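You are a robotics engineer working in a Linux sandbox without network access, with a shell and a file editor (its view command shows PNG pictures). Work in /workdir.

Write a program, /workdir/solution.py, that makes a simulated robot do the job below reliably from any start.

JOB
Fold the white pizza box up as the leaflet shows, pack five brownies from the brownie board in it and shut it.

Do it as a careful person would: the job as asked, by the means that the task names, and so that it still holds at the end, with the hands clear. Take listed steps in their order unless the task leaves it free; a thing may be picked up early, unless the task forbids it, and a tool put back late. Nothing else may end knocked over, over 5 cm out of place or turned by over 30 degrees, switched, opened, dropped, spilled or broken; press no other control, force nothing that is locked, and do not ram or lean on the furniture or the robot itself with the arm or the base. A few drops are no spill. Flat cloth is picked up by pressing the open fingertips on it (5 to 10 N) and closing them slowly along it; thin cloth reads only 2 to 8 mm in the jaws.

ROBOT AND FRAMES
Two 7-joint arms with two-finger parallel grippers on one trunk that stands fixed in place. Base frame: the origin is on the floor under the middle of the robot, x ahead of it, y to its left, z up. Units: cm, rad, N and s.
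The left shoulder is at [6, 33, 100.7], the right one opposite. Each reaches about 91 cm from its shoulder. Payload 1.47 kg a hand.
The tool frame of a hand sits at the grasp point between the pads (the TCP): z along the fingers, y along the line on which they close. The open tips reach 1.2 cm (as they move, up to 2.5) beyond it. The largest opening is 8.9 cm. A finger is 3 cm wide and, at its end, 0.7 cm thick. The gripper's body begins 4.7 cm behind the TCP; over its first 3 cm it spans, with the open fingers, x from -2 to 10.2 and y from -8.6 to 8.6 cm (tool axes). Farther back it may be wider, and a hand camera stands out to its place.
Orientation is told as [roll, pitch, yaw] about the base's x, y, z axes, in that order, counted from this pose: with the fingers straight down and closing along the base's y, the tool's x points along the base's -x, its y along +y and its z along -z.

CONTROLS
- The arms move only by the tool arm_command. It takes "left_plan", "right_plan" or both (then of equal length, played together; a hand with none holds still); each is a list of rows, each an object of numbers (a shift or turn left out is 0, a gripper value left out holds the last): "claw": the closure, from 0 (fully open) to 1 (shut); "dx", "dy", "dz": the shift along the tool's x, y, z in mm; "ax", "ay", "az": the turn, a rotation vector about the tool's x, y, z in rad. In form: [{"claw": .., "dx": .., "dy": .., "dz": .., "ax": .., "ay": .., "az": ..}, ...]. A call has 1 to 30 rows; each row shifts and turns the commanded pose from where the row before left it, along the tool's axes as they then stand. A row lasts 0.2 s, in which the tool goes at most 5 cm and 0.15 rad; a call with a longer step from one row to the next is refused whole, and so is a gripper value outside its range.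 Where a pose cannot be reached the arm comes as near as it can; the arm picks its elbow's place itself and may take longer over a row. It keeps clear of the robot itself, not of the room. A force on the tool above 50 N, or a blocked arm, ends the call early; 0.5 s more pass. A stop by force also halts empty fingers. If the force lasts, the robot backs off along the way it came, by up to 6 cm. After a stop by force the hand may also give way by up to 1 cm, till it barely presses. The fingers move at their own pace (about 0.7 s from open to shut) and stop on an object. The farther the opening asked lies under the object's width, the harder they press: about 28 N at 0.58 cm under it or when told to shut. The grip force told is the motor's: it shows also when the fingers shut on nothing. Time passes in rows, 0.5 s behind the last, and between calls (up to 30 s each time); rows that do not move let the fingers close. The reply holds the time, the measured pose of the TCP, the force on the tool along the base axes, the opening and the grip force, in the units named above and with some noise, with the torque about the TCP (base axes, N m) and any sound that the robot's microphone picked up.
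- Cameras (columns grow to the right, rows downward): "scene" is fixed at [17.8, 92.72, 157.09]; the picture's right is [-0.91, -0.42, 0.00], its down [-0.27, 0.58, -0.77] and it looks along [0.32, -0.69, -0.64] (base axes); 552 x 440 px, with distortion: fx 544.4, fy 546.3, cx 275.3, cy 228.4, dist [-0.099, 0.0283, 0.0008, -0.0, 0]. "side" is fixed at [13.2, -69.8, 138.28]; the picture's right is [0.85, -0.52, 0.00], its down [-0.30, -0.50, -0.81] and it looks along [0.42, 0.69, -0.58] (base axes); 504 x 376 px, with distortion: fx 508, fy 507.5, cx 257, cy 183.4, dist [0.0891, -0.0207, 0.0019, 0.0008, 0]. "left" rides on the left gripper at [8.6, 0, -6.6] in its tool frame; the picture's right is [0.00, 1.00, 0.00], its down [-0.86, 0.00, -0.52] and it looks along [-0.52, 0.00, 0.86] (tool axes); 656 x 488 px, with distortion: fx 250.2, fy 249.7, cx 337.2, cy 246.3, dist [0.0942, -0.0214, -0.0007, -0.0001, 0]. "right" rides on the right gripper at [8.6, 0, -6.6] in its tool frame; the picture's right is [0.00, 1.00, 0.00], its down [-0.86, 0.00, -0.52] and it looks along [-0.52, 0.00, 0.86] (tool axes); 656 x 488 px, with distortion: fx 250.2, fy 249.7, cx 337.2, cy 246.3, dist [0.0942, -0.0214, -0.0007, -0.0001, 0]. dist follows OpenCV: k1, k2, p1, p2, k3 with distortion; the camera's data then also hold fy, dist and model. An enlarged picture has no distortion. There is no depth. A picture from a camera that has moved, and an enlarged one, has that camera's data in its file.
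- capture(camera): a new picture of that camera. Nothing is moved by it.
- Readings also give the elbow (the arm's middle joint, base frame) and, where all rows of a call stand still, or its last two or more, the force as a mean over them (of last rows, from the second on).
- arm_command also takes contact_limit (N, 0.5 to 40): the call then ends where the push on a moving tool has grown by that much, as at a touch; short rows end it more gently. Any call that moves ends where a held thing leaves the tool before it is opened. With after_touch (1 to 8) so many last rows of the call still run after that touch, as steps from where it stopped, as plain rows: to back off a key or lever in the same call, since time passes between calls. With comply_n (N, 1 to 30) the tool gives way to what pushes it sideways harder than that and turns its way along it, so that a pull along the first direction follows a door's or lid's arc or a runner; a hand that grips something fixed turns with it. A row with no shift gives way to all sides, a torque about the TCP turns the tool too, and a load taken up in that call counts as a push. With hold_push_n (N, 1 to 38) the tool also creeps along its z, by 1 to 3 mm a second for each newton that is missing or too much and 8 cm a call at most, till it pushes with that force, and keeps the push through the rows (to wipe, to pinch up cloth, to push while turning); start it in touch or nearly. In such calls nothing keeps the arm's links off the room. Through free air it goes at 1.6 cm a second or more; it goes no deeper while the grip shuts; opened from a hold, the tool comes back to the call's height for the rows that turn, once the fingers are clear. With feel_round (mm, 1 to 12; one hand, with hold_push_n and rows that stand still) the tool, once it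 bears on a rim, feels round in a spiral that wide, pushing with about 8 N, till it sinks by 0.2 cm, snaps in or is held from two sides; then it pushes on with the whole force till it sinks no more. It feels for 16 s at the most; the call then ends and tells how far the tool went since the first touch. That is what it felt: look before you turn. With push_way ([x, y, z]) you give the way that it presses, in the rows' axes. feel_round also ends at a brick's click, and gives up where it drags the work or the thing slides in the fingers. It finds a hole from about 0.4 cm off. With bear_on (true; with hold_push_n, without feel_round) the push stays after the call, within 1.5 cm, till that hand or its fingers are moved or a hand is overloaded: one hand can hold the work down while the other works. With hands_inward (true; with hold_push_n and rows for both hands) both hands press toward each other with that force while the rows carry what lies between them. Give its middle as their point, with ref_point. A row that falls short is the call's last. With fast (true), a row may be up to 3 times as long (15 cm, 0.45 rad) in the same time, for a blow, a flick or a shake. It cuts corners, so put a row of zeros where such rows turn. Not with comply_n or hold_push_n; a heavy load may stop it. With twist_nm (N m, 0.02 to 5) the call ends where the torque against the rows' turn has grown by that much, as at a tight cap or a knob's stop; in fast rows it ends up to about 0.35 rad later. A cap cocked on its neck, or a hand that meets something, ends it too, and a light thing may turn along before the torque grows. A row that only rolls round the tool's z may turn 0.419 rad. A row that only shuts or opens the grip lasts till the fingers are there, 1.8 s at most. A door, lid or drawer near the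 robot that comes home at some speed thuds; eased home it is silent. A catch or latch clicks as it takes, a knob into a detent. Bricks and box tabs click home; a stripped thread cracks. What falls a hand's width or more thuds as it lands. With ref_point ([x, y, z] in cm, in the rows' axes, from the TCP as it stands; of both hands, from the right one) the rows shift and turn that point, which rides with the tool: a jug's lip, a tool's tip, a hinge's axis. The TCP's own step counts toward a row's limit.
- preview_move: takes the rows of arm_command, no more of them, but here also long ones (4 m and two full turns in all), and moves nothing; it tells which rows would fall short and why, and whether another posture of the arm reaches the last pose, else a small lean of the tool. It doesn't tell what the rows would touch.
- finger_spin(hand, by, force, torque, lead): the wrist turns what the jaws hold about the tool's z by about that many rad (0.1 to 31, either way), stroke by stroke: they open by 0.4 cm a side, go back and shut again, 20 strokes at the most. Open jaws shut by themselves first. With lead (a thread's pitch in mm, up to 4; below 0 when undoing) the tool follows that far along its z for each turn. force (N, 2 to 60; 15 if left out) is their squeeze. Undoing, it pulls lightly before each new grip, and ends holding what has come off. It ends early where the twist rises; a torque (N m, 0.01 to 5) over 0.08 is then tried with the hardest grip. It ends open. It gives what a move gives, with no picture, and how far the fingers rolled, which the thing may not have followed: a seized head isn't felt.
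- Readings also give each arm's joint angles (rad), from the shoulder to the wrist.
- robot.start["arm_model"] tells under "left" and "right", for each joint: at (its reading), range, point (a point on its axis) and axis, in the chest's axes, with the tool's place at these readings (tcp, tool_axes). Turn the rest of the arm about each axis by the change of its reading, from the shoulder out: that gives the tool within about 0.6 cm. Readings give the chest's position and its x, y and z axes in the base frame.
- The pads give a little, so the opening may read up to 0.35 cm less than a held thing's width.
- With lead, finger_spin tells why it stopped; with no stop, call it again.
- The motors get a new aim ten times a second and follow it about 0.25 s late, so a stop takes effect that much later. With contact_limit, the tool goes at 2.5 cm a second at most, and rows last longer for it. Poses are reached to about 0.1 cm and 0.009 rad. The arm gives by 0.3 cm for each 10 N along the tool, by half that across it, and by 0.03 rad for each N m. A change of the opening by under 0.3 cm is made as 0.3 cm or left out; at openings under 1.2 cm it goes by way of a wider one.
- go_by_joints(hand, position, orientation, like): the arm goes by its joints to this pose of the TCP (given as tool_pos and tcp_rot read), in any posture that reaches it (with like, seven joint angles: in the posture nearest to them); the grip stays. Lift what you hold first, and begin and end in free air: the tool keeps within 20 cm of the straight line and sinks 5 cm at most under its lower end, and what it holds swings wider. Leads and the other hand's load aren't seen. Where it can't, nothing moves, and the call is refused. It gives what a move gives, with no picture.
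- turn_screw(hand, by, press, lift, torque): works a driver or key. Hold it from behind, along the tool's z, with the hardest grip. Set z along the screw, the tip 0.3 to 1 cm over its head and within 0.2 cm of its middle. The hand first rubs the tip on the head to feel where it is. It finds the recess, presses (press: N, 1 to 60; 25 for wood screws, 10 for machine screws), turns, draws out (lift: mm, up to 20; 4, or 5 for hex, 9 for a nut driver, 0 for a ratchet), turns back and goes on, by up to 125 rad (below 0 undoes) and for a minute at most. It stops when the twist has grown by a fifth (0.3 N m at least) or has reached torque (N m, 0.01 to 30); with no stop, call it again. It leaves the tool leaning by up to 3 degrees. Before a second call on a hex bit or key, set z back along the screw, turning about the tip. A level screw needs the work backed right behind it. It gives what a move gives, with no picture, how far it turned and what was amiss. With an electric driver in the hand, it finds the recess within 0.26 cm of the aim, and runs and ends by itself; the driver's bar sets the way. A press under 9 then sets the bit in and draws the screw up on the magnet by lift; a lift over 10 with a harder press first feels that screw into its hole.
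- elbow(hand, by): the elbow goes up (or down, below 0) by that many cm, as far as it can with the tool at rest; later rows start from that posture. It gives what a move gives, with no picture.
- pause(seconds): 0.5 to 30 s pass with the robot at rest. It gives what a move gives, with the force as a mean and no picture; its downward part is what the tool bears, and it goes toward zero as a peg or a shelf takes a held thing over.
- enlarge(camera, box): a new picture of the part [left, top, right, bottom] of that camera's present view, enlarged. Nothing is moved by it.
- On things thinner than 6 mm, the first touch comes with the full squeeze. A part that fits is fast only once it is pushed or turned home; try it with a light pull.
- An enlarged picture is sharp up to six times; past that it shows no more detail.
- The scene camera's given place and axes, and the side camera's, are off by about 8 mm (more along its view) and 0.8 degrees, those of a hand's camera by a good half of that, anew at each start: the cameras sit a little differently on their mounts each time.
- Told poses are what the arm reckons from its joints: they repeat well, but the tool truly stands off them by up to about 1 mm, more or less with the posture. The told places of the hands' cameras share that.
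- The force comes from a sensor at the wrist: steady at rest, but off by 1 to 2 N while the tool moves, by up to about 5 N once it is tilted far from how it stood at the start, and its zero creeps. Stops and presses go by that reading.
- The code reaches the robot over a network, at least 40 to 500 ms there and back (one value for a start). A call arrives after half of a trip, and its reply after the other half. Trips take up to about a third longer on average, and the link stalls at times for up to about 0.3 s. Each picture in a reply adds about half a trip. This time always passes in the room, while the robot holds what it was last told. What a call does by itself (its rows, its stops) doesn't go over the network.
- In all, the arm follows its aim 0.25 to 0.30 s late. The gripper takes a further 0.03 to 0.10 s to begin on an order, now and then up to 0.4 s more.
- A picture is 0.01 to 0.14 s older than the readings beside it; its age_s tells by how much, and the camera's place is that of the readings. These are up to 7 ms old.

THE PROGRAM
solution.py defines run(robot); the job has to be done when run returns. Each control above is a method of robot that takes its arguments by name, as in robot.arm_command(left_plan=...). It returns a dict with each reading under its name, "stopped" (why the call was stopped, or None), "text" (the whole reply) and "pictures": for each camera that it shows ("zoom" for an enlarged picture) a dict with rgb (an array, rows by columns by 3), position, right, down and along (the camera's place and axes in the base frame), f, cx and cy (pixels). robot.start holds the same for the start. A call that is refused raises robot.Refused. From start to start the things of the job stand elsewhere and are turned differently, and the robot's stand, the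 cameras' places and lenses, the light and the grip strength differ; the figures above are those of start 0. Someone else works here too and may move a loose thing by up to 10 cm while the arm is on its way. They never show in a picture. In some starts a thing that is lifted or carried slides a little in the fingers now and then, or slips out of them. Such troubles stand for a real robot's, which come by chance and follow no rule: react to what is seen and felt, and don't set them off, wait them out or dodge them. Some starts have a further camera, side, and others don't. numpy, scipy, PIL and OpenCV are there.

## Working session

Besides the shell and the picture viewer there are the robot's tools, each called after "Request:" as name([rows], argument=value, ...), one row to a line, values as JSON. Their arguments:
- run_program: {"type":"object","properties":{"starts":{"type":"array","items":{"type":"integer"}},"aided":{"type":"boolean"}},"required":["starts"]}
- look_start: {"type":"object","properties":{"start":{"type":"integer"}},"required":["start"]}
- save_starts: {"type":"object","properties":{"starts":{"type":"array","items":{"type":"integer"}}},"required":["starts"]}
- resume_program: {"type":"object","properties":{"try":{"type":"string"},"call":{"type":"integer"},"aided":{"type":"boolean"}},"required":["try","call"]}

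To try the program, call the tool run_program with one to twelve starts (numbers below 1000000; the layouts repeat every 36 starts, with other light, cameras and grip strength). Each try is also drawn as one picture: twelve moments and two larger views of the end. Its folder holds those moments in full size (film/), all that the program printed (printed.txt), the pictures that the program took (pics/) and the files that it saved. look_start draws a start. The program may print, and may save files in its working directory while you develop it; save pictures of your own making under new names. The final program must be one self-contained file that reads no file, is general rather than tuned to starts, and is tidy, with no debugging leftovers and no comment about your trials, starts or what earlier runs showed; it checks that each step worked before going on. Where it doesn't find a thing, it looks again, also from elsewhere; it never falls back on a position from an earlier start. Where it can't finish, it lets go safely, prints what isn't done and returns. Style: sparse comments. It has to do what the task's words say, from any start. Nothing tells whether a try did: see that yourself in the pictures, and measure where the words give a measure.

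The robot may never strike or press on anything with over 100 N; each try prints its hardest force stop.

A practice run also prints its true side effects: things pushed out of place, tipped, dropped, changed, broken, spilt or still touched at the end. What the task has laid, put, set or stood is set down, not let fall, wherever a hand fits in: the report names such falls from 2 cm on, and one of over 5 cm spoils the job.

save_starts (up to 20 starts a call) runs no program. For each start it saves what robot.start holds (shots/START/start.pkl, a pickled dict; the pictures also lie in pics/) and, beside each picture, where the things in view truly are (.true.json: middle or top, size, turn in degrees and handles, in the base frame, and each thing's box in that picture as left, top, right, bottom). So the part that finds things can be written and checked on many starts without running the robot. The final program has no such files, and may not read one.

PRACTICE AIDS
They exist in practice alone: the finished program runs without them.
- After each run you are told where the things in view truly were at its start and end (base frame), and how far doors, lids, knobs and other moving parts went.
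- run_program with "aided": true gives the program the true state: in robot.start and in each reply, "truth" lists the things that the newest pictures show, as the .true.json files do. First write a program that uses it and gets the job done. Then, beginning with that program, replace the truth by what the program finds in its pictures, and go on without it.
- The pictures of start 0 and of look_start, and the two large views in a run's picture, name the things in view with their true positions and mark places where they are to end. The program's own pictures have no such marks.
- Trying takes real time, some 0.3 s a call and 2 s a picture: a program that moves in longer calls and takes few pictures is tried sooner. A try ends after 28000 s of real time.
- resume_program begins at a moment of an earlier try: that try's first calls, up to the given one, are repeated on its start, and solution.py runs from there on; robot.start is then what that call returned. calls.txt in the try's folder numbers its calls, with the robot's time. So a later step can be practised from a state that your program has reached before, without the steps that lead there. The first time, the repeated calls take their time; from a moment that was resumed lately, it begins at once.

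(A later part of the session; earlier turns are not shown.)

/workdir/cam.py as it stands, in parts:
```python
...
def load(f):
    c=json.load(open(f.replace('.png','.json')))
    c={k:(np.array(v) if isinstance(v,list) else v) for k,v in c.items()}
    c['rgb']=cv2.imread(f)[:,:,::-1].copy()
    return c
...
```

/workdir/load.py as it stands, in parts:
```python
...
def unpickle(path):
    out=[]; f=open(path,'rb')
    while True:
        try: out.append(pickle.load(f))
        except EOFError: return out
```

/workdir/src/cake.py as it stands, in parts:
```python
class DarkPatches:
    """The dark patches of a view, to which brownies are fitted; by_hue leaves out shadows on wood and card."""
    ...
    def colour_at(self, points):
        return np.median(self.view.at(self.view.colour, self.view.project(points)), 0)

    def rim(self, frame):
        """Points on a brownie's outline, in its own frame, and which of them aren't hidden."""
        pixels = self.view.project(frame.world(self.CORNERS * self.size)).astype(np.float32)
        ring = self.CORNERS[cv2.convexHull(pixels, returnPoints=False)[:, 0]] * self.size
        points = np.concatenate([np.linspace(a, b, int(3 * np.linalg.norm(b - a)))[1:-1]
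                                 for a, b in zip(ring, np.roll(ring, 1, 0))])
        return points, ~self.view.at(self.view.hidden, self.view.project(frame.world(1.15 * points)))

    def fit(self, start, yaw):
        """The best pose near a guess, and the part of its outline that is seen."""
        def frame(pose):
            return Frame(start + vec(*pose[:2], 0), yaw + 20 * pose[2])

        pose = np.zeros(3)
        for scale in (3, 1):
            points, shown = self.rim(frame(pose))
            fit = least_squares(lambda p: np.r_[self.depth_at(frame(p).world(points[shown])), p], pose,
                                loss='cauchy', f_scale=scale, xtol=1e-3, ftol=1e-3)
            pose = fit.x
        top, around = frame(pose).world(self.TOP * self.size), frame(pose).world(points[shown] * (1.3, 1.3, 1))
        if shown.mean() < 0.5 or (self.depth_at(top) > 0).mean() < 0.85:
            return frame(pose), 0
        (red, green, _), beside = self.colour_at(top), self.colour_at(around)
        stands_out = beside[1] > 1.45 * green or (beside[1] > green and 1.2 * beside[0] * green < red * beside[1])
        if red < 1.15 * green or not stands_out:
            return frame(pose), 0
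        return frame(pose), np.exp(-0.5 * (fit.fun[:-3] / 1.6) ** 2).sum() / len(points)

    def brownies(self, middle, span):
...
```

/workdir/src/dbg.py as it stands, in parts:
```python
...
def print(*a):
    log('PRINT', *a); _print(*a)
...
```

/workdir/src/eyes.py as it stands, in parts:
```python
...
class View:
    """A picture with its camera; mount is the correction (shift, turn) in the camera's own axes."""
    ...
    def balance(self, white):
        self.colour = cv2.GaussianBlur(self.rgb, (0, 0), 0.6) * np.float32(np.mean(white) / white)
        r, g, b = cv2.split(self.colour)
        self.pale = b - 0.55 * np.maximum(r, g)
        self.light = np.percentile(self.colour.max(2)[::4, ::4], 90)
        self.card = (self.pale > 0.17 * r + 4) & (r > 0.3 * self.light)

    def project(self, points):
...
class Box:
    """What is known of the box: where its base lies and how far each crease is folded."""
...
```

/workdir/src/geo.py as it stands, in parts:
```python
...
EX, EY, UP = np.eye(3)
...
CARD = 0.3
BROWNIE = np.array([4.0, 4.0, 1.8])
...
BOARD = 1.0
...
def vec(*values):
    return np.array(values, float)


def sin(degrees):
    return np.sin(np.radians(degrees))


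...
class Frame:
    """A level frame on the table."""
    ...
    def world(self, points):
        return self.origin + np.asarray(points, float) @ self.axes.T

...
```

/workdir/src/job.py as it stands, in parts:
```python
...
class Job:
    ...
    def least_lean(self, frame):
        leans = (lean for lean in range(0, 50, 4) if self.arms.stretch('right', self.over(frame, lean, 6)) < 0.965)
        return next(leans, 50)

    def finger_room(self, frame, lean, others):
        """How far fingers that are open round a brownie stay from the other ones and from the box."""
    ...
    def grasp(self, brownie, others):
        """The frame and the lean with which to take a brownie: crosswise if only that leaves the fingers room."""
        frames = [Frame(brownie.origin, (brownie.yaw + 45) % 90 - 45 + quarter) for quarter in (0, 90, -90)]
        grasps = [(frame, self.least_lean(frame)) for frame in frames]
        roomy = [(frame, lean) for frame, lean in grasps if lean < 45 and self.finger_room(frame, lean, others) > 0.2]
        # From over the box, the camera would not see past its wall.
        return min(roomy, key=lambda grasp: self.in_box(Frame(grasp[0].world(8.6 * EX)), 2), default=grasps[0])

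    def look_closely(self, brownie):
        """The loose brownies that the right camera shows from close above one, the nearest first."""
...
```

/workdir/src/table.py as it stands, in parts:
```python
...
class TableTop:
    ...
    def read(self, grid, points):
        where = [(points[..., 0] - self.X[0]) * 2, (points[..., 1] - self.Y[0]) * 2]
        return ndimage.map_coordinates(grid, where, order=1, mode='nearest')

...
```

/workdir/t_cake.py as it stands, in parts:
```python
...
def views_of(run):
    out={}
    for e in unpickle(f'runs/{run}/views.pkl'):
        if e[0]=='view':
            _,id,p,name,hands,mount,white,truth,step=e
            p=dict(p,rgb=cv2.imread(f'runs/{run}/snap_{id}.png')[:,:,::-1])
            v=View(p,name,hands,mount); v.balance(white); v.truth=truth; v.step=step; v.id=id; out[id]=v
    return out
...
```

View /workdir/v/a.png

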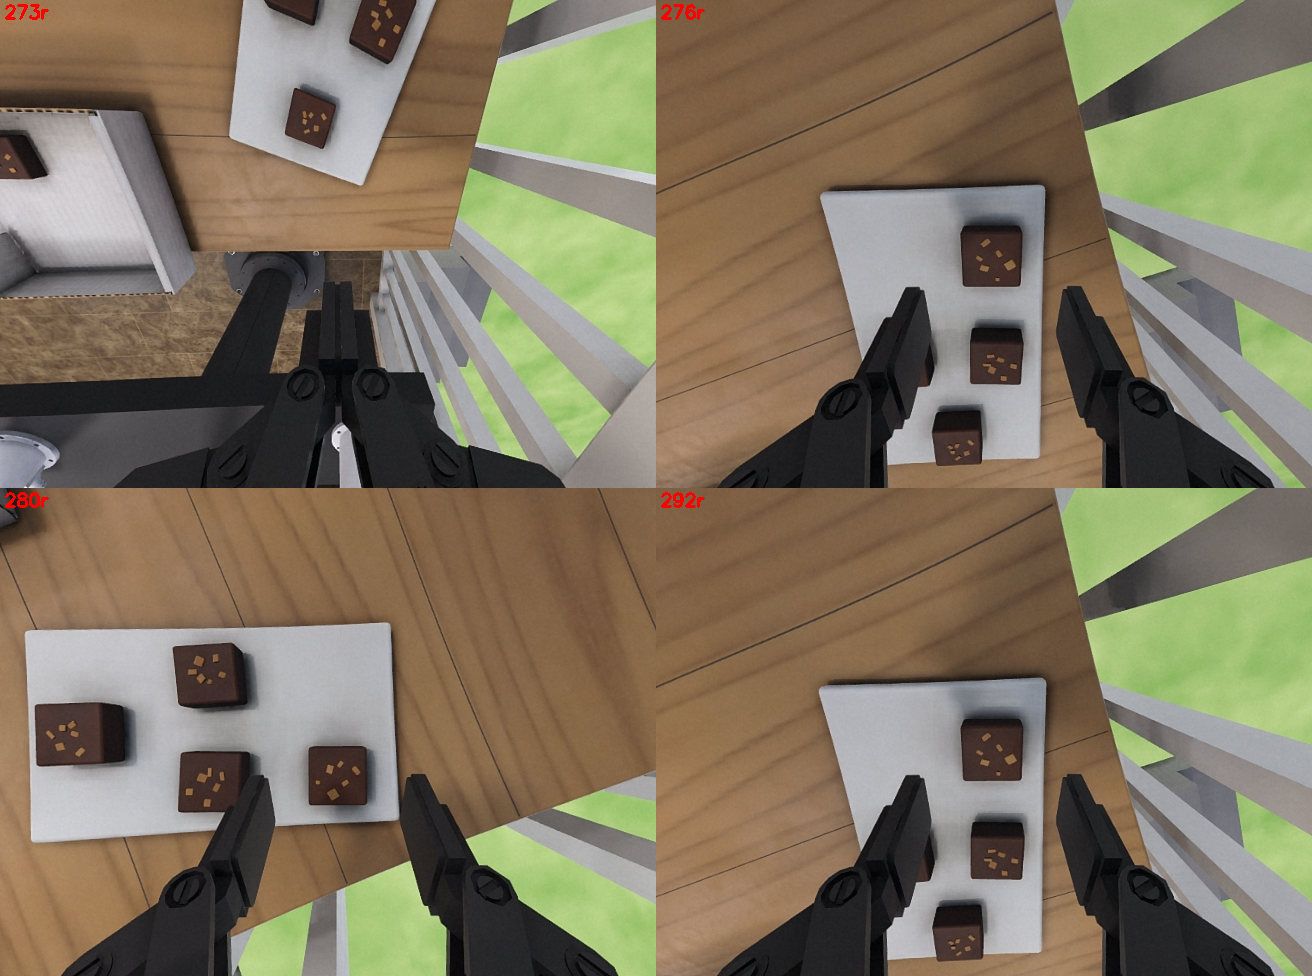

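```bash
cd /workdir && cat t_fp2.py; echo ------; cat load.py; echo -----; sed -n 188,260p solution.py; sed -n 426,497p solution.py; nproc; ls runs/*/views.pkl | wc -l
```

```text
# all pack views: finds of the new code that the old one did not have, and the other way round
import os
from t_cake import *
import load
old={**vars(load)}; exec(open('/tmp/cake_old.py').read(),old)
for run in sorted(os.path.basename(d) for p in sys.argv[1:] for d in glob.glob(f'runs/{p}*')):
    E=list(unpickle(f'runs/{run}/views.pkl')); F=[e for e in E if e[0]=='follow' and 'pack' in e[4] and len(e[1])==1]
    if not F: continue
    V=views_of(run); o=F[-1][2][0]; inbox={e[1][0] for e in F}; s=run; n=0
    for i,v in V.items():
        if 'pack' not in v.step or v.name!='right': continue
        args=(o+CARD*UP,11) if i in inbox else (vec(62,-28,o[2]+1),30)
        A,B=(f([v],*args) for f in (old['find_brownies'],find_brownies))
        if i not in inbox: A,B=([b for b in X if np.abs(b.origin-o)[:2].max()>10] for X in (A,B))
        n+=len(B)
        for sign,X,Y in (('+',B,A),('-',A,B)):
            for b in X:
                if all(apart(b,c)>1 for c in Y): s+=f" {sign}{i}{'B' if i in inbox else ''}{(b.origin-(o if i in inbox else 0)).round(1)[:2]}"
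    print(s,n,flush=True)
------
import pickle,numpy as np
src=''.join(open(f'/workdir/src/{x}.py').read() for x in ('geo','eyes','table','cake','arms','job'))
exec(src)
class FakeRobot: start=pickle.load(open('/workdir/shots/24/start.pkl','rb'))
def unpickle(path):
    out=[]; f=open(path,'rb')
    while True:
        try: out.append(pickle.load(f))
        except EOFError: return out
-----


class View:
    """A picture with its camera; mount is the correction (shift, turn) in the camera's own axes."""

    def __init__(self, picture, name, hands, mount):
        self.name, self.mount = name, mount
        self.told_place = np.array(picture['position'], float)
        self.told_axes = np.column_stack([picture[k] for k in ('right', 'down', 'along')])
        self.focal = vec(picture['f'], picture.get('fy', picture['f']))
        self.centre = vec(picture['cx'], picture['cy'])
        self.lens = picture.get('dist', np.zeros(5))
        self.rgb = np.asarray(picture['rgb'], np.float32)
        self.balance(np.ones(3))
        self.hidden = self.mask(hands)

    @property
    def place(self):
        return self.told_place + self.told_axes @ self.mount[:3]

    @property
    def axes(self):
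        return self.told_axes @ spin(self.mount[3:])

    def balance(self, white):
        self.colour = cv2.GaussianBlur(self.rgb, (0, 0), 0.6) * np.float32(np.mean(white) / white)
        r, g, b = cv2.split(self.colour)
        self.pale = b - 0.55 * np.maximum(r, g)
        self.light = np.percentile(self.colour.max(2)[::4, ::4], 90)
        self.card = (self.pale > 0.17 * r + 4) & (r > 0.3 * self.light)

    def project(self, points):
        local = (points - self.place) @ self.axes
        x, y = np.moveaxis(local[..., :2] / np.maximum(local[..., 2:], 0.2), -1, 0)
        k1, k2, p1, p2, k3 = self.lens
        r2 = np.minimum(x * x + y * y, 3.5)
        gain = 1 + r2 * (k1 + r2 * (k2 + r2 * k3))
        bent = [x * gain + 2 * p1 * x * y + p2 * (r2 + 2 * x * x), y * gain + p1 * (r2 + 2 * y * y) + 2 * p2 * x * y]
        edge = (np.abs(x) > 2) | (np.abs(y) > 2)
        return self.centre + self.focal * np.where(edge[..., None], np.stack([x, y], -1), np.stack(bent, -1))

    def mask(self, hands):
        hidden = np.zeros(self.rgb.shape[:2], np.uint8)
        for name, (place, axes, width) in hands.items():
            parts = hand_parts(width)
            if name == self.name:
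                del parts[1]
            else:
                parts.append(block((0, 11.3), (-2.5, 2.5), (-5.5, -13)))
            for part in parts:
                corners = place + part @ axes.T
                t = np.linspace(0, 1, 7)[:, None, None, None]
                points = (corners[:, None] * t + corners[None] * (1 - t)).reshape(-1, 3)
                points = points[(points - self.place) @ self.axes[:, 2] > 1.5]
                if len(points) > 2:
                    cv2.fillConvexPoly(hidden, cv2.convexHull(self.project(points).astype(np.int32)), 1)
        hidden[[0, -1]] = hidden[:, [0, -1]] = 1
        return ndimage.binary_dilation(hidden, iterations=3)

    def at(self, image, pixels):
        cols, rows = np.moveaxis(np.rint(pixels).astype(int), -1, 0)
        return image[np.clip(rows, 0, image.shape[0] - 1), np.clip(cols, 0, image.shape[1] - 1)]

    def steps(self, pixels, normals, reach):
        """How sharply white card ends along each normal, at half-pixel offsets up to reach."""
        offsets = np.arange(-reach - 1, reach + 1.1, 0.5)
        beside = normals[:, ::-1] * (1, -1)
        spots = (pixels[:, None, None] + offsets[:, None, None] * normals[:, None, None]
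                 + vec(-2, -1, 0, 1, 2)[:, None] * beside[:, None, None])
        profile = ndimage.map_coordinates(self.pale, [spots[..., 1], spots[..., 0]], order=1, mode='nearest').mean(2)
        inside = np.maximum(profile[:, :-4], 0.12 * self.light)
        return offsets[2:-2], (profile[:, :-4] - profile[:, 4:]), inside

    def white(self, view):
        """The card's colour in a view, or None if too little of it shows."""
        outline = Outline(view, folded(self.frame, self.angles))
        pixels = view.project(outline.points - 0.7 * outline.across)
        colours = view.at(view.rgb, pixels)[view.at(view.card, pixels)]
        return np.median(colours, 0) if len(colours) > 30 else None


def wood_at(view, points):
    """Which points a view shows, which of them as bare wood, and how warm their colour is."""
    pixels = view.project(points)
    shown = ~view.at(view.hidden, pixels)
    r, g, b = np.moveaxis(view.at(cv2.GaussianBlur(view.colour, (0, 0), 1.0), pixels), -1, 0)
    brown = shown & (r > 0.33 * view.light) & (r - b > 0.3 * r) & (g > 0.62 * r) & (g < 0.92 * r)
    return shown, brown, brown * np.minimum((r - b) / view.light, 0.4)


def covered(views, points):
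    """The part of some points of the table that something lies on."""
    shown, brown, _ = np.any([wood_at(view, points) for view in views], 0)
    return (shown & ~brown).sum() / max(shown.sum(), 1)


def without_islands(mask, cells):
    labels, _ = ndimage.label(mask)
    return mask & (np.bincount(labels.ravel())[labels] > cells)


class TableTop:
    """The table's near edge, and the room between the things on it, on a 0.5 cm grid."""
    X, Y = np.arange(15, 110, 0.5), np.arange(-65, 75, 0.5)

    def __init__(self, views, box):
        self.cells = block(self.X, self.Y, [box.frame.origin[2]]).reshape(len(self.X), len(self.Y), 3)
        local = box.frame.local(self.cells)
        blank = ndimage.binary_dilation(np.any([panel.covers(local) for panel in PANELS.values()], 0), iterations=3)
        shown, brown, warmth = zip(*[wood_at(view, self.cells) for view in views])
        seen = np.sum(shown, 0, float) * ~blank
        self.point, self.yaw = self.near_edge(np.sum(warmth, 0, float) * ~blank, seen)
        # Small brown islands are the tops of brownies.
        wood = np.any([without_islands(mask, 120) for mask in brown], 0) & ~blank
        taken = (seen > 0) & ~ndimage.binary_closing(wood) & (self.inset(self.cells) > 1.5)
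        taken = ndimage.binary_closing(ndimage.binary_opening(taken, iterations=2), iterations=6)
        self.room_grid = ndimage.distance_transform_edt(~taken) / 2

    def near_edge(self, warmth, seen):
        """The line across which the most wood begins."""
        best, depth, along = -np.inf, 8, np.arange(-50, 60, 1.0)
        for angle in np.arange(-12, 12.1, 1):
            axes = turn(UP, angle)
            points = block(self.X[:100], along, [0]).reshape(100, len(along), 3) @ axes.T
            sums, counts = (ndimage.uniform_filter1d(self.read(grid, points), depth, 0) for grid in (warmth, seen))
            known = (counts[depth:] > 0.4) & (counts[:-depth] > 0.4)
            means = sums / np.maximum(counts, 0.4)
            score = ((means[depth:] - means[:-depth]) * known).sum(1)
            if score.max() > best:
                best, edge = score.max(), (axes @ (self.X[score.argmax() + depth // 2] - 0.25, 0, 0), angle)
        if best < 3:
            raise GiveUp('the edge of the table was not found')
        return edge

    def read(self, grid, points):
        where = [(points[..., 0] - self.X[0]) * 2, (points[..., 1] - self.Y[0]) * 2]
        return ndimage.map_coordinates(grid, where, order=1, mode='nearest')

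    def inset(self, points):
        return (points - self.point) @ vec(cos(self.yaw), sin(self.yaw), 0)

    def room(self, points):
        return self.read(self.room_grid, points)


2
138
```

```bash
cd /workdir && cat t_cake.py | head -30; cat > t_col.py <<'E'
# colours of every find in the pack views, with its error
import os,sys,glob
from t_cake import *
from multiprocessing import Pool
def one(run):
    try:
        E=list(unpickle(f'runs/{run}/views.pkl')); F=[e for e in E if e[0]=='follow' and 'pack' in e[4] and len(e[1])==1]
        if not F: return []
        V=views_of(run)
    except Exception as e: return []
    o=F[-1][2][0]; inbox={e[1][0] for e in F}; out=[]
    allT=[t['centre'] for v in V.values() for t in v.truth or [] if t['name']=='brownie']
    for i,v in V.items():
        if 'pack' not in v.step or v.name!='right': continue
        mid,span,levels=(o+CARD*UP,11,(0,)) if i in inbox else (vec(62,-28,o[2]),30,(BOARD,0))
        T=[t['centre'] for t in v.truth or [] if t['name']=='brownie']
        for by_hue in (False,True):
            P=DarkPatches(v,by_hue,BROWNIE)
            for lv in levels:
                for fr,seen in P.brownies(mid+lv*UP,span):
                    pts,shown=P.rim(fr); top=fr.world(P.TOP*P.size); ar=fr.world(pts[shown]*(1.3,1.3,1))
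                    d=lambda T: min([np.linalg.norm(fr.origin[:2]-c[:2]) for c in T],default=-1)
                    out.append(dict(run=run,id=i,inbox=i in inbox,by_hue=by_hue,lv=lv,seen=seen,at=fr.origin,yaw=fr.yaw,top=P.colour_at(top),beside=P.colour_at(ar),light=v.light,err=d(T),errall=d(allT),px=v.project(fr.origin+1.8*UP),rel=fr.origin-o))
    return out
if __name__=='__main__':
    runs=sorted(os.path.basename(os.path.dirname(p)) for p in glob.glob('runs/*/views.pkl'))
    runs=[r for r in runs if int(r[:3])>=66][::-1]
    R=[]
    with Pool(2) as p:
        for k,out in enumerate(p.imap(one,runs)):
            R+=out; pickle.dump(R,open('/tmp/col.pkl','wb'))
    print(len(runs),len(R))
E
OMP_NUM_THREADS=1 timeout 570 python3 t_col.py; python3 -c "
import pickle;R=pickle.load(open('/tmp/col.pkl','rb'));print(len(R),len({r['run'] for r in R}))"
```

```text
from load import *
import sys,time,glob,json
def views_of(run):
    out={}
    for e in unpickle(f'runs/{run}/views.pkl'):
        if e[0]=='view':
            _,id,p,name,hands,mount,white,truth,step=e
            p=dict(p,rgb=cv2.imread(f'runs/{run}/snap_{id}.png')[:,:,::-1])
            v=View(p,name,hands,mount); v.balance(white); v.truth=truth; v.step=step; v.id=id; out[id]=v
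    return out
def report(v,T):
    t0=time.time(); P=DarkPatches(v); out=list(P.brownies(vec(58,-15,75),40))
    s=''
    for f,seen in out:
        c=min(T,key=lambda t:np.linalg.norm(f.origin-t['centre'])); e=f.origin+(0,0,.9)-c['centre']
        r,g,b=np.median(v.at(v.colour,v.project(f.world(P.TOP))),0)
        s+=f" [{np.linalg.norm(e[:2]):.1f} {(f.yaw-c['yaw']+45)%90-45:.0f} s{seen:.2f} {r/g:.1f} {g/v.light:.2f}]"
    vis=sum(P.rim(Frame(np.subtract(t['centre'],(0,0,.9)),t['yaw']))[1].mean()>.9 for t in T)
    return f'{len(out)}/{vis}'+s
if __name__=='__main__':
  if sys.argv[1]=='shots':
    for s in range(36):
        st=pickle.load(open(f'shots/{s}/start.pkl','rb')); T=json.load(open(f'shots/{s}/pics/000_right.true.json')); T=[x for x in T.values() if isinstance(x,list) and x and isinstance(x[0],dict)]; T=T[0] if T else []
        T=[t for t in T if t['name']=='brownie']
        R=type('R',(),{'start':st}); j=Job(R); v=j.view('right',st)
        if T: print(s,report(v,T))
  else:
    for id,v in views_of(sys.argv[1]).items():
        T=[t for t in v.truth or [] if t['name']=='brownie']
        if T and 'pack' in v.step: print(id,report(v,T))Traceback (most recent call last):
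  File "<string>", line 2, in <module>
    import pickle;R=pickle.load(open('/tmp/col.pkl','rb'));print(len(R),len({r['run'] for r in R}))
                    ~~~~~~~~~~~^^^^^^^^^^^^^^^^^^^^^^^^^^^
EOFError: Ran out of input
```

```bash
cd /workdir; cmp solution.py final_107.bak && echo "solution = final_107"; ls -la /tmp/col.pkl t_col.py; ps aux | grep t_col | grep -v grep | head; df -h /tmp /workdir | cat; free -g | cat
```

```text
solution = final_107
-rw-r--r-- 1 agent agent 196658 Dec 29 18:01 /tmp/col.pkl
-rw-r--r-- 1 agent agent   1739 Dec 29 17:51 t_col.py
Filesystem      Size  Used Avail Use% Mounted on
/dev/vda        252G   11G   71G  14% /
/dev/vda        252G   11G   71G  14% /
               total        used        free      shared  buff/cache   available
Mem:               3           0           2           0           0           3
Swap:              0           0           0
```

```bash
cd /workdir && mkdir -p /tmp/col && cat > t_col.py <<'E'
# colours of every find in the pack views, with its error
import os,sys,glob
from load import *
from multiprocessing import Pool
cv2.setNumThreads(1)
def pack_views(run,E):
    for e in E:
        if e[0]=='view' and 'pack' in e[8] and e[3]=='right':
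            _,id,p,name,hands,mount,white,truth,step=e
            v=View(dict(p,rgb=cv2.imread(f'runs/{run}/snap_{id}.png')[:,:,::-1]),name,hands,mount); v.balance(white); v.truth=truth; v.id=id
            yield v
def one(run):
    if os.path.exists(f'/tmp/col/{run}.pkl'): return
    E=unpickle(f'runs/{run}/views.pkl'); F=[e for e in E if e[0]=='follow' and 'pack' in e[4] and len(e[1])==1]; out=[]
    allT=[t['centre'] for e in E if e[0]=='view' for t in e[7] or [] if t['name']=='brownie']
    if F:
      o=F[-1][2][0]; inbox={e[1][0] for e in F}
      for v in pack_views(run,E):
        i=v.id; mid,span,levels=(o+CARD*UP,11,(0,)) if i in inbox else (vec(62,-28,o[2]),30,(BOARD,))
        T=[t['centre'] for t in v.truth or [] if t['name']=='brownie']
        for by_hue in (False,True):
            P=DarkPatches(v,by_hue,BROWNIE)
            for lv in levels:
                for fr,seen in P.brownies(mid+lv*UP,span):
                    pts,shown=P.rim(fr); top=fr.world(P.TOP*P.size); ar=fr.world(pts[shown]*(1.3,1.3,1))
                    d=lambda T: min([np.linalg.norm(fr.origin[:2]-c[:2]) for c in T],default=-1)
                    out.append(dict(run=run,id=i,inbox=i in inbox,by_hue=by_hue,lv=lv,seen=seen,at=fr.origin,yaw=fr.yaw,top=P.colour_at(top),beside=P.colour_at(ar),light=v.light,err=d(T),errall=d(allT),px=v.project(fr.origin+1.8*UP),rel=fr.origin-o))
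    pickle.dump(out,open(f'/tmp/col/{run}.tmp','wb')); os.rename(f'/tmp/col/{run}.tmp',f'/tmp/col/{run}.pkl')
if __name__=='__main__':
    runs=sorted(os.path.basename(os.path.dirname(p)) for p in glob.glob('runs/*/views.pkl'))
    runs=[r for r in runs if int(r[:3])>=66][::-1]
    with Pool(2) as p: list(p.imap_unordered(one,runs))
    print('done',len(runs))
E
OMP_NUM_THREADS=1 OPENBLAS_NUM_THREADS=1 timeout 560 python3 t_col.py; ls /tmp/col | wc -l;  ls runs/*/views.pkl | awk -F/ '$2>="066"' | wc -l
```

```text
94
118
```

```bash
cd /workdir && OMP_NUM_THREADS=1 OPENBLAS_NUM_THREADS=1 timeout 400 python3 t_col.py; cat > t_col2.py <<'E'
import pickle,glob,numpy as np
R=[r for p in sorted(glob.glob('/tmp/col/*.pkl')) for r in pickle.load(open(p,'rb'))]
print(len(R),len({r['run'] for r in R}))
for r in R:
    a,g,b=r['top']; r['hue']=(g-b)/(g+4); r['rg']=a/g; r['dk']=g/r['light']; r['h2']=(g-b)/max(a-b,1)
K=[r for r in R if r['errall']>=0]
good=[r for r in K if r['errall']<1.3]; bad=[r for r in K if r['errall']>2.2]
print('with truth',len(K),'good',len(good),'bad',len(bad),'between',len(K)-len(good)-len(bad))
for k in ('hue','h2','rg','dk','seen'): print(k,np.percentile([r[k] for r in good],[0,.1,1,50,99,99.9,100]).round(2))
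def s(r): return f"{r['run']} {r['id']} B{int(r['inbox'])} h{int(r['by_hue'])} at{r['at'][:2].round(1)} e{r['errall']:.1f} seen{r['seen']:.2f} top{r['top'].round()} hue{r['hue']:.2f} h2 {r['h2']:.2f} rg{r['rg']:.2f} dk{r['dk']:.2f}"
print('BAD'); [print(s(r)) for r in bad[:60]]
print('high hue, any'); [print(s(r)) for r in sorted([r for r in R if not r['errall']>2.2],key=lambda r:-r['hue'])[:14]]
E
python3 t_col2.py
```

```text
done 118
13480 89
with truth 8946 good 8730 bad 89 between 127
hue [-0.01  0.03  0.05  0.15  0.21  0.23  0.24]
h2 [-0.02  0.11  0.15  0.28  0.34  0.37  0.41]
rg [1.17 1.21 1.28 1.41 1.59 1.66 1.68]
dk [0.12 0.13 0.15 0.3  0.38 0.4  0.41]
seen [0.45 0.45 0.47 0.74 0.95 0.98 0.99]
BAD
066_start26 221r B0 h0 at[ 37.3 -34.8] e25.6 seen0.49 top[50. 41. 32.] hue0.20 h2 0.49 rg1.22 dk0.25
066_start26 221r B0 h0 at[ 37.3 -34.8] e25.6 seen0.49 top[50. 41. 32.] hue0.20 h2 0.49 rg1.22 dk0.25
066_start26 221r B0 h1 at[ 37.  -34.7] e25.9 seen0.50 top[50. 41. 32.] hue0.21 h2 0.52 rg1.22 dk0.25
066_start26 221r B0 h1 at[ 37.  -34.7] e25.9 seen0.50 top[50. 41. 32.] hue0.21 h2 0.52 rg1.22 dk0.25
066_start26 223r B0 h0 at[ 37.6 -23.5] e23.4 seen0.47 top[53. 43. 33.] hue0.22 h2 0.53 rg1.21 dk0.28
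066_start26 223r B0 h1 at[ 37.3 -23.3] e23.4 seen0.50 top[52. 43. 33.] hue0.22 h2 0.53 rg1.21 dk0.28
066_start26 313r B0 h0 at[ 37.3 -34.7] e25.6 seen0.48 top[46. 38. 29.] hue0.21 h2 0.50 rg1.23 dk0.25
066_start26 313r B0 h1 at[ 36.9 -34.5] e26.0 seen0.50 top[47. 38. 29.] hue0.21 h2 0.50 rg1.24 dk0.25
066_start26 315r B0 h0 at[ 37.5 -23.5] e23.5 seen0.47 top[51. 42. 32.] hue0.20 h2 0.48 rg1.24 dk0.28
066_start26 321r B0 h0 at[ 37.5 -13.7] e14.9 seen0.46 top[54. 43. 32.] hue0.23 h2 0.51 rg1.24 dk0.32
068_start26 221r B0 h0 at[ 37.4 -34.9] e25.6 seen0.51 top[55. 46. 35.] hue0.21 h2 0.54 rg1.20 dk0.26
068_start26 221r B0 h0 at[ 37.4 -34.9] e25.6 seen0.51 top[55. 46. 35.] hue0.21 h2 0.54 rg1.20 dk0.26
068_start26 221r B0 h1 at[ 37.  -34.7] e26.0 seen0.50 top[56. 46. 36.] hue0.21 h2 0.52 rg1.20 dk0.26
068_start26 223r B0 h0 at[ 37.6 -23.6] e23.6 seen0.47 top[52. 43. 33.] hue0.22 h2 0.53 rg1.21 dk0.28
068_start26 223r B0 h1 at[ 37.3 -23.5] e23.6 seen0.50 top[52. 43. 32.] hue0.23 h2 0.55 rg1.21 dk0.28
069_start26 226r B0 h0 at[ 68.3 -30.6] e6.7 seen0.48 top[76. 57. 37.] hue0.33 h2 0.50 rg1.35 dk0.34
070_start20 293r B0 h0 at[ 44.2 -34.6] e23.0 seen0.45 top[71. 57. 41.] hue0.26 h2 0.53 rg1.25 dk0.32
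070_start20 306r B0 h0 at[ 44.1 -35.1] e23.0 seen0.45 top[76. 62. 45.] hue0.26 h2 0.56 rg1.22 dk0.33
070_start20 306r B0 h0 at[ 44.1 -35.1] e23.0 seen0.45 top[76. 63. 45.] hue0.27 h2 0.58 rg1.21 dk0.33
073_start54 294r B0 h0 at[56.   1.5] e3.4 seen0.49 top[27. 22. 21.] hue0.03 h2 0.11 rg1.26 dk0.11
076_start38 249r B0 h0 at[ 42.6 -33. ] e18.1 seen0.55 top[92. 77. 58.] hue0.24 h2 0.57 rg1.19 dk0.37
076_start38 272r B0 h0 at[ 42.6 -32.9] e18.0 seen0.56 top[90. 75. 55.] hue0.25 h2 0.57 rg1.20 dk0.37
076_start38 292r B0 h0 at[ 42.6 -32.9] e18.0 seen0.52 top[87. 74. 56.] hue0.23 h2 0.58 rg1.18 dk0.37
076_start38 312r B0 h0 at[ 42.7 -32.9] e17.9 seen0.50 top[93. 77. 58.] hue0.24 h2 0.55 rg1.21 dk0.37
076_start38 334r B0 h0 at[ 42.6 -32.9] e18.0 seen0.51 top[86. 71. 53.] hue0.24 h2 0.55 rg1.21 dk0.35
076_start38 342r B0 h0 at[ 42.5 -26.9] e18.2 seen0.52 top[87. 73. 54.] hue0.25 h2 0.57 rg1.20 dk0.36
076_start38 342r B0 h0 at[ 42.5 -26.9] e18.2 seen0.52 top[87. 73. 54.] hue0.25 h2 0.57 rg1.20 dk0.36
076_start38 342r B0 h0 at[ 42.5 -26.9] e18.2 seen0.52 top[87. 73. 54.] hue0.25 h2 0.57 rg1.20 dk0.36
076_start38 342r B0 h0 at[ 42.5 -26.9] e18.2 seen0.52 top[87. 73. 54.] hue0.25 h2 0.57 rg1.20 dk0.36
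076_start38 364r B0 h0 at[ 42.6 -33. ] e18.0 seen0.56 top[84. 70. 53.] hue0.22 h2 0.54 rg1.20 dk0.35
076_start38 372r B0 h0 at[ 42.5 -26.9] e18.2 seen0.54 top[74. 60. 45.] hue0.24 h2 0.54 rg1.22 dk0.35
076_start38 372r B0 h0 at[ 42.5 -26.9] e18.2 seen0.54 top[74. 60. 45.] hue0.24 h2 0.54 rg1.22 dk0.35
076_start38 372r B0 h0 at[ 42.5 -26.9] e18.2 seen0.54 top[74. 60. 45.] hue0.24 h2 0.54 rg1.22 dk0.35
076_start61 266r B0 h0 at[ 42.6 -31.5] e17.9 seen0.54 top[90. 75. 58.] hue0.22 h2 0.54 rg1.20 dk0.39
076_start61 266r B0 h1 at[ 42.5 -31.3] e17.9 seen0.54 top[89. 75. 59.] hue0.20 h2 0.54 rg1.18 dk0.39
076_start61 328r B0 h0 at[ 42.7 -32. ] e18.0 seen0.57 top[95. 81. 64.] hue0.21 h2 0.55 rg1.18 dk0.39
076_start61 328r B0 h1 at[ 42.5 -31.5] e18.0 seen0.55 top[94. 79. 62.] hue0.20 h2 0.54 rg1.18 dk0.39
076_start61 348r B0 h0 at[ 42.6 -32.1] e18.0 seen0.57 top[96. 82. 64.] hue0.21 h2 0.57 rg1.17 dk0.39
076_start68 300r B0 h0 at[ 42.8 -31.1] e13.4 seen0.47 top[74. 60. 47.] hue0.20 h2 0.48 rg1.23 dk0.31
093_start117 335r B0 h0 at[41.5 -6.3] e2.4 seen0.58 top[61. 47. 45.] hue0.05 h2 0.16 rg1.29 dk0.25
093_start117 337r B0 h0 at[41.2 -6.2] e2.7 seen0.59 top[63. 52. 49.] hue0.06 h2 0.22 rg1.21 dk0.26
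093_start117 346r B1 h0 at[40.5 -6.4] e3.4 seen0.63 top[61. 50. 47.] hue0.06 h2 0.20 rg1.24 dk0.25
093_start117 360r B0 h0 at[41.1 -6.3] e2.8 seen0.60 top[61. 49. 46.] hue0.06 h2 0.21 rg1.25 dk0.26
093_start117 362r B0 h0 at[41.7 -6.3] e2.3 seen0.58 top[61. 51. 47.] hue0.08 h2 0.28 rg1.21 dk0.26
093_start117 371r B1 h0 at[40.6 -6.4] e3.3 seen0.63 top[59. 47. 44.] hue0.05 h2 0.17 rg1.26 dk0.24
093_start117 377r B0 h0 at[41.4 -5.3] e2.3 seen0.50 top[56. 45. 42.] hue0.06 h2 0.22 rg1.24 dk0.23
093_start117 387r B0 h0 at[41.6 -6.2] e2.3 seen0.59 top[66. 54. 50.] hue0.07 h2 0.26 rg1.22 dk0.25
093_start117 396r B1 h0 at[40.7 -6.4] e3.3 seen0.64 top[62. 49. 47.] hue0.05 h2 0.17 rg1.26 dk0.25
093_start117 412r B0 h0 at[41.2 -6.3] e2.7 seen0.58 top[60. 50. 48.] hue0.03 h2 0.15 rg1.19 dk0.26
093_start117 435r B0 h0 at[41.6 -6.3] e2.4 seen0.65 top[67. 54. 50.] hue0.06 h2 0.20 rg1.25 dk0.26
093_start117 437r B0 h0 at[41.2 -6.3] e2.7 seen0.59 top[60. 51. 47.] hue0.07 h2 0.31 rg1.17 dk0.27
093_start117 452r B0 h0 at[41.3 -5.1] e2.4 seen0.49 top[58. 48. 45.] hue0.05 h2 0.22 rg1.21 dk0.25
093_start117 462r B0 h0 at[41.6 -6.2] e2.3 seen0.60 top[58. 46. 43.] hue0.06 h2 0.20 rg1.25 dk0.24
093_start117 471r B1 h0 at[40.8 -6.4] e3.1 seen0.62 top[57. 45. 42.] hue0.06 h2 0.21 rg1.26 dk0.24
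093_start117 487r B0 h0 at[41.2 -6.3] e2.7 seen0.59 top[64. 52. 49.] hue0.05 h2 0.20 rg1.23 dk0.26
093_start117 510r B0 h0 at[41.6 -6.3] e2.4 seen0.57 top[61. 49. 47.] hue0.04 h2 0.16 rg1.24 dk0.26
093_start117 512r B0 h0 at[41.6 -6.2] e2.3 seen0.61 top[60. 48. 45.] hue0.05 h2 0.17 rg1.26 dk0.24
093_start117 537r B0 h0 at[41.3 -6.3] e2.6 seen0.59 top[73. 59. 55.] hue0.06 h2 0.21 rg1.24 dk0.26
093_start117 560r B0 h0 at[41.1 -6.3] e2.9 seen0.62 top[59. 45. 44.] hue0.04 h2 0.13 rg1.29 dk0.25
095_start117 241r B1 h0 at[40.7 -6.9] e3.2 seen0.57 top[57. 47. 45.] hue0.04 h2 0.16 rg1.21 dk0.24
high hue, any
081_start110 361r B0 h0 at[64.  -5.1] e-1.0 seen0.50 top[63. 52. 35.] hue0.31 h2 0.62 rg1.21 dk0.25
081_start110 326r B0 h0 at[63.8 -5.3] e-1.0 seen0.49 top[63. 47. 31.] hue0.31 h2 0.50 rg1.33 dk0.24
081_start110 361r B0 h0 at[ 65.2 -44.1] e-1.0 seen0.53 top[107.  80.  54.] hue0.30 h2 0.48 rg1.34 dk0.39
081_start110 308r B0 h0 at[64.  -5.4] e-1.0 seen0.52 top[62. 50. 33.] hue0.30 h2 0.58 rg1.24 dk0.26
081_start110 371r B0 h0 at[64.  -5.1] e-1.0 seen0.48 top[66. 49. 33.] hue0.30 h2 0.48 rg1.35 dk0.25
081_start110 369r B0 h0 at[63.8 -5.7] e-1.0 seen0.51 top[63. 49. 33.] hue0.30 h2 0.54 rg1.28 dk0.24
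081_start110 353r B0 h0 at[64.3 -3.9] e-1.0 seen0.53 top[65. 54. 37.] hue0.30 h2 0.60 rg1.21 dk0.27
081_start110 270r B0 h0 at[63.8 -6. ] e-1.0 seen0.50 top[52. 41. 28.] hue0.29 h2 0.53 rg1.28 dk0.23
081_start110 326r B0 h0 at[64.1 -2.9] e-1.0 seen0.52 top[62. 51. 35.] hue0.29 h2 0.57 rg1.23 dk0.25
081_start110 345r B0 h0 at[64. -6.] e-1.0 seen0.49 top[61. 51. 35.] hue0.28 h2 0.61 rg1.19 dk0.26
081_start110 353r B0 h0 at[64.2 -5.2] e-1.0 seen0.51 top[61. 49. 35.] hue0.27 h2 0.55 rg1.24 dk0.25
081_start110 345r B0 h0 at[64.3 -3. ] e-1.0 seen0.49 top[65. 53. 38.] hue0.26 h2 0.57 rg1.21 dk0.27
081_start110 251r B0 h0 at[63.8 -1.3] e-1.0 seen0.51 top[67. 54. 39.] hue0.26 h2 0.53 rg1.24 dk0.27
080_start70 256r B0 h1 at[ 72.4 -36.1] e-1.0 seen0.64 top[39. 24. 17.] hue0.25 h2 0.31 rg1.63 dk0.18
```

```bash
cd /workdir && cat >> t_col2.py <<'E'
print('#####')
h,e=np.histogram([r['h2'] for r in R],np.r_[-1,np.arange(.3,.66,.02),2]); print([(round(a,2),int(n)) for a,n in zip(e,h)])
print('0.37..0.49'); [print(s(r)) for r in sorted([r for r in R if .37<r['h2']<.49],key=lambda r:r['h2'])]
print('193'); [print(s(r)) for r in bad if r['run'].startswith('110')]
print('bad that stay'); [print(s(r)) for r in bad if r['h2']<.44 and '_start117' not in r['run']]
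E
python3 t_col2.py | sed -n '/#####/,$p' | cut -c1-150
```

```text
#####
[(np.float64(-1.0), 10876), (np.float64(0.3), 1879), (np.float64(0.32), 530), (np.float64(0.34), 84), (np.float64(0.36), 19), (np.float64(0.38), 11), 
0.37..0.49
078_start66 446r B0 h0 at[45.6 -3.1] e0.3 seen0.49 top[86. 63. 50.] hue0.20 h2 0.37 rg1.35 dk0.32
090_start114 322r B0 h0 at[ 47.2 -32.3] e-1.0 seen0.66 top[53. 39. 30.] hue0.20 h2 0.37 rg1.37 dk0.21
073_start47 322r B1 h0 at[47.5  5.2] e1.3 seen0.71 top[97. 75. 62.] hue0.16 h2 0.37 rg1.29 dk0.37
090_start114 357r B0 h0 at[42.3 -1.6] e-1.0 seen0.53 top[64. 48. 38.] hue0.18 h2 0.38 rg1.33 dk0.26
093_start117 288r B0 h0 at[ 49.6 -42.2] e0.2 seen0.91 top[84. 60. 46.] hue0.22 h2 0.38 rg1.39 dk0.27
066_start4 337r B1 h0 at[57.6  5.1] e1.7 seen0.49 top[85. 64. 51.] hue0.19 h2 0.38 rg1.33 dk0.29
080_start70 347r B0 h1 at[ 55.4 -32. ] e-1.0 seen0.80 top[46. 33. 25.] hue0.21 h2 0.38 rg1.39 dk0.23
110_start193 302r B0 h0 at[ 79.1 -34.4] e0.2 seen0.68 top[54. 41. 32.] hue0.19 h2 0.38 rg1.33 dk0.22
081_start110 353r B0 h0 at[62.8 -8.9] e-1.0 seen0.46 top[57. 48. 43.] hue0.11 h2 0.38 rg1.19 dk0.24
070_start20 318r B1 h0 at[46.6  5.1] e1.4 seen0.58 top[61. 49. 42.] hue0.14 h2 0.39 rg1.24 dk0.30
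073_start52 274r B0 h0 at[ 53.4 -34.8] e0.3 seen0.75 top[60. 45. 36.] hue0.19 h2 0.39 rg1.33 dk0.21
090_start130 357r B0 h0 at[42.3 -1.7] e-1.0 seen0.58 top[66. 52. 43.] hue0.16 h2 0.39 rg1.27 dk0.29
073_start45 298r B1 h1 at[54.1  4.7] e0.1 seen0.72 top[96. 72. 55.] hue0.21 h2 0.39 rg1.35 dk0.33
081_start109 347r B1 h0 at[42.3  4.4] e-1.0 seen0.54 top[76. 63. 55.] hue0.12 h2 0.39 rg1.20 dk0.30
090_start115 345r B0 h0 at[43.3 -2. ] e-1.0 seen0.55 top[60. 50. 43.] hue0.13 h2 0.40 rg1.21 dk0.28
081_start110 289r B0 h0 at[62.9 -8.7] e-1.0 seen0.46 top[55. 41. 32.] hue0.20 h2 0.40 rg1.34 dk0.22
073_start39 346r B1 h0 at[43.2  4.6] e1.1 seen0.54 top[67. 51. 40.] hue0.20 h2 0.40 rg1.32 dk0.28
081_start110 251r B0 h0 at[62.8 -8.8] e-1.0 seen0.49 top[58. 48. 42.] hue0.12 h2 0.40 rg1.20 dk0.24
090_start114 361r B0 h0 at[42.1 -2.1] e-1.0 seen0.55 top[63. 54. 49.] hue0.10 h2 0.40 rg1.16 dk0.29
076_start66 317r B0 h1 at[ 48.5 -18. ] e0.2 seen0.70 top[98. 73. 55.] hue0.23 h2 0.41 rg1.36 dk0.37
081_start110 308r B0 h0 at[62.8 -8.8] e-1.0 seen0.49 top[54. 45. 40.] hue0.11 h2 0.41 rg1.18 dk0.24
081_start110 289r B0 h0 at[63.8 -0.3] e-1.0 seen0.54 top[62. 48. 39.] hue0.18 h2 0.41 rg1.28 dk0.25
081_start110 308r B0 h0 at[64.1 -1.8] e-1.0 seen0.52 top[61. 47. 37.] hue0.20 h2 0.43 rg1.30 dk0.25
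081_start106 340r B1 h0 at[46.4 -1.7] e-1.0 seen0.50 top[62. 49. 38.] hue0.19 h2 0.43 rg1.28 dk0.27
073_start42 352r B1 h0 at[42.6  4.7] e1.5 seen0.60 top[77. 66. 58.] hue0.11 h2 0.44 rg1.16 dk0.34
081_start110 353r B0 h0 at[63.7 -1. ] e-1.0 seen0.51 top[66. 52. 41.] hue0.19 h2 0.44 rg1.26 dk0.26
081_start106 342r B0 h0 at[46.8 -1.6] e-1.0 seen0.57 top[53. 41. 32.] hue0.20 h2 0.44 rg1.28 dk0.24
081_start110 345r B0 h0 at[63.6 -0.1] e-1.0 seen0.52 top[68. 53. 41.] hue0.21 h2 0.44 rg1.28 dk0.27
081_start110 270r B0 h0 at[64.1 -1.5] e-1.0 seen0.54 top[53. 43. 33.] hue0.20 h2 0.48 rg1.24 dk0.24
081_start110 270r B0 h0 at[64.1 -1.4] e-1.0 seen0.54 top[53. 43. 33.] hue0.20 h2 0.48 rg1.24 dk0.24
081_start110 289r B0 h0 at[64.1 -1.7] e-1.0 seen0.51 top[59. 48. 38.] hue0.19 h2 0.48 rg1.22 dk0.25
066_start26 315r B0 h0 at[ 37.5 -23.5] e23.5 seen0.47 top[51. 42. 32.] hue0.20 h2 0.48 rg1.24 dk0.28
076_start68 300r B0 h0 at[ 42.8 -31.1] e13.4 seen0.47 top[74. 60. 47.] hue0.20 h2 0.48 rg1.23 dk0.31
081_start109 347r B1 h0 at[42.3 -2.4] e-1.0 seen0.61 top[75. 64. 53.] hue0.15 h2 0.48 rg1.18 dk0.30
081_start110 371r B0 h0 at[64.  -5.1] e-1.0 seen0.48 top[66. 49. 33.] hue0.30 h2 0.48 rg1.35 dk0.25
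081_start110 361r B0 h0 at[ 65.2 -44.1] e-1.0 seen0.53 top[107.  80.  54.] hue0.30 h2 0.48 rg1.34 dk0.39
081_start110 369r B0 h0 at[63.7 -0.4] e-1.0 seen0.55 top[66. 55. 45.] hue0.17 h2 0.48 rg1.20 dk0.27
081_start110 361r B0 h0 at[62.9 -8.9] e-1.0 seen0.45 top[58. 47. 37.] hue0.19 h2 0.49 rg1.22 dk0.23
193
110_start193 335r B1 h0 at[62.8 -3. ] e2.4 seen0.48 top[58. 43. 37.] hue0.12 h2 0.28 rg1.34 dk0.25
110_start193 377r B1 h0 at[62.7 -3. ] e2.3 seen0.47 top[63. 47. 38.] hue0.16 h2 0.33 rg1.36 dk0.25
bad that stay
073_start54 294r B0 h0 at[56.   1.5] e3.4 seen0.49 top[27. 22. 21.] hue0.03 h2 0.11 rg1.26 dk0.11
106_start149 345r B1 h0 at[56.8 -2.3] e2.4 seen0.45 top[75. 52. 42.] hue0.19 h2 0.32 rg1.43 dk0.26
106_start156 336r B1 h0 at[41.5  4.8] e2.7 seen0.46 top[66. 57. 53.] hue0.07 h2 0.29 rg1.17 dk0.28
106_start156 357r B1 h0 at[41.8 -2. ] e2.3 seen0.54 top[66. 51. 45.] hue0.11 h2 0.30 rg1.28 dk0.25
110_start193 335r B1 h0 at[62.8 -3. ] e2.4 seen0.48 top[58. 43. 37.] hue0.12 h2 0.28 rg1.34 dk0.25
110_start193 377r B1 h0 at[62.7 -3. ] e2.3 seen0.47 top[63. 47. 38.] hue0.16 h2 0.33 rg1.36 dk0.25
```

```bash
cd /workdir && cat > /tmp/t193.py <<'E'
import sys; sys.path.insert(0,'/workdir')
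from t_col import *
run='110_start193'; E=unpickle(f'runs/{run}/views.pkl')
for v in pack_views(run,E):
    if v.id not in ('276r','280r','292r','300r','302r'): continue
    got=set()
    for dx in (0,.1,.2,.3):
      for dy in (0,.2):
        for by_hue in (False,True):
          P=DarkPatches(v,by_hue,BROWNIE)
          for lv in (1,0):
            for fr,seen in P.brownies(vec(79.4+dx,-34.7+dy,74.04+lv),14):
                if fr.origin[1]<-37.5:
                    r,g,b=P.colour_at(fr.world(P.TOP*P.size)); got.add(f'{v.id} hue{by_hue} lv{lv} {fr.origin[:2].round()} seen {seen:.2f} h2 {(g-b)/(r-b):.2f} dk {g/v.light:.2f}')
    print(v.id,*sorted(got)[:8],sep='\n  ')
E
OMP_NUM_THREADS=1 python3 /tmp/t193.py
```

```text
276r
  276r hueFalse lv0 [ 80. -40.] seen 0.47 h2 0.50 dk 0.41
  276r hueFalse lv0 [ 80. -40.] seen 0.51 h2 0.48 dk 0.40
280r
  280r hueFalse lv0 [ 79. -40.] seen 0.56 h2 0.49 dk 0.41
  280r hueFalse lv0 [ 79. -40.] seen 0.56 h2 0.50 dk 0.42
  280r hueFalse lv0 [ 79. -40.] seen 0.57 h2 0.50 dk 0.42
  280r hueFalse lv1 [ 79. -39.] seen 0.54 h2 0.49 dk 0.41
  280r hueFalse lv1 [ 79. -39.] seen 0.56 h2 0.49 dk 0.41
292r
  292r hueFalse lv0 [ 81. -40.] seen 0.47 h2 0.49 dk 0.39
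300r
302r
```

```bash
cd /workdir && python3 - <<'E'
p='src/cake.py'; s=open(p).read()
a="""        (red, green, _), beside = self.colour_at(top), self.colour_at(around)
"""
b="""        (red, green, blue), beside = self.colour_at(top), self.colour_at(around)
        like_wood = green - blue > 0.44 * (red - blue)
"""
assert s.count(a)==1; s=s.replace(a,b)
a="        if red < 1.15 * green or not stands_out:\n"; assert s.count(a)==1
s=s.replace(a,"        if red < 1.15 * green or like_wood or not stands_out:\n"); open(p,'w').write(s)
p='src/job.py'; s=open(p).read()
a="""        grasps = [(frame, self.least_lean(frame)) for frame in frames]
        roomy = [(frame, lean) for frame, lean in grasps if lean < 45 and self.finger_room(frame, lean, others) > 0.2]
"""
b="""        grasps = [(frame, self.least_lean(frame)) for frame in frames]
        # The forearm must not lean out sideways, where a rail or a wall may stand by the table.
        outermost = min(brownie.origin[1], self.arms.shoulder['right'][1]) - 2
        grasps[1:] = [(frame, lean) for frame, lean in grasps[1:] if frame.world(-25 * sin(lean) * EX)[1] > outermost]
        roomy = [(frame, lean) for frame, lean in grasps if lean < 45 and self.finger_room(frame, lean, others) > 0.2]
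"""
assert s.count(a)==1; open(p,'w').write(s.replace(a,b))
E
cat > /tmp/tg.py <<'E'
import sys; sys.path.insert(0,'/workdir')
from load import *
j=Job(FakeRobot); j.box=Box(Frame((55.7,.9,74.04),.7))
for name,b,others in (('193 with the phantom',Frame((79.4,-34.6,75.04),69),[Frame((79.6,-40,74.04),0),Frame((71.5,-31.7,75.04),67)]),
                      ('193 without',Frame((79.4,-34.6,75.04),69),[Frame((71.5,-31.7,75.04),67)]),
                      ('by the front wall',Frame((58,-12.5,74.04),5),[]),
                      ('near, hemmed at the side',Frame((52,-30,75.04),0),[Frame((52,-25.5,75.04),0)]),
                      ('far, hemmed at the side',Frame((72,-20,75.04),-20),[Frame((73.5,-15.8,75.04),-20)])):
    f,l=j.grasp(b,others); print(name,round(f.yaw),l,'wrist y',f.world(-25*sin(l)*EX)[1].round(1),'room',round(j.finger_room(f,l,others),1))
E
python3 /tmp/tg.py; OMP_NUM_THREADS=1 python3 /tmp/t193.py; ./M
```

```text
193 with the phantom -21 12 wrist y -32.7 room -1.0
193 without -21 12 wrist y -32.7 room 4.5
by the front wall -85 0 wrist y -12.5 room 1.5
near, hemmed at the side 90 0 wrist y -30.0 room 1.1
far, hemmed at the side 70 0 wrist y -20.0 room 1.0
276r
280r
292r
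300r
302r
Tue Dec 29 18:15:53 2026
```

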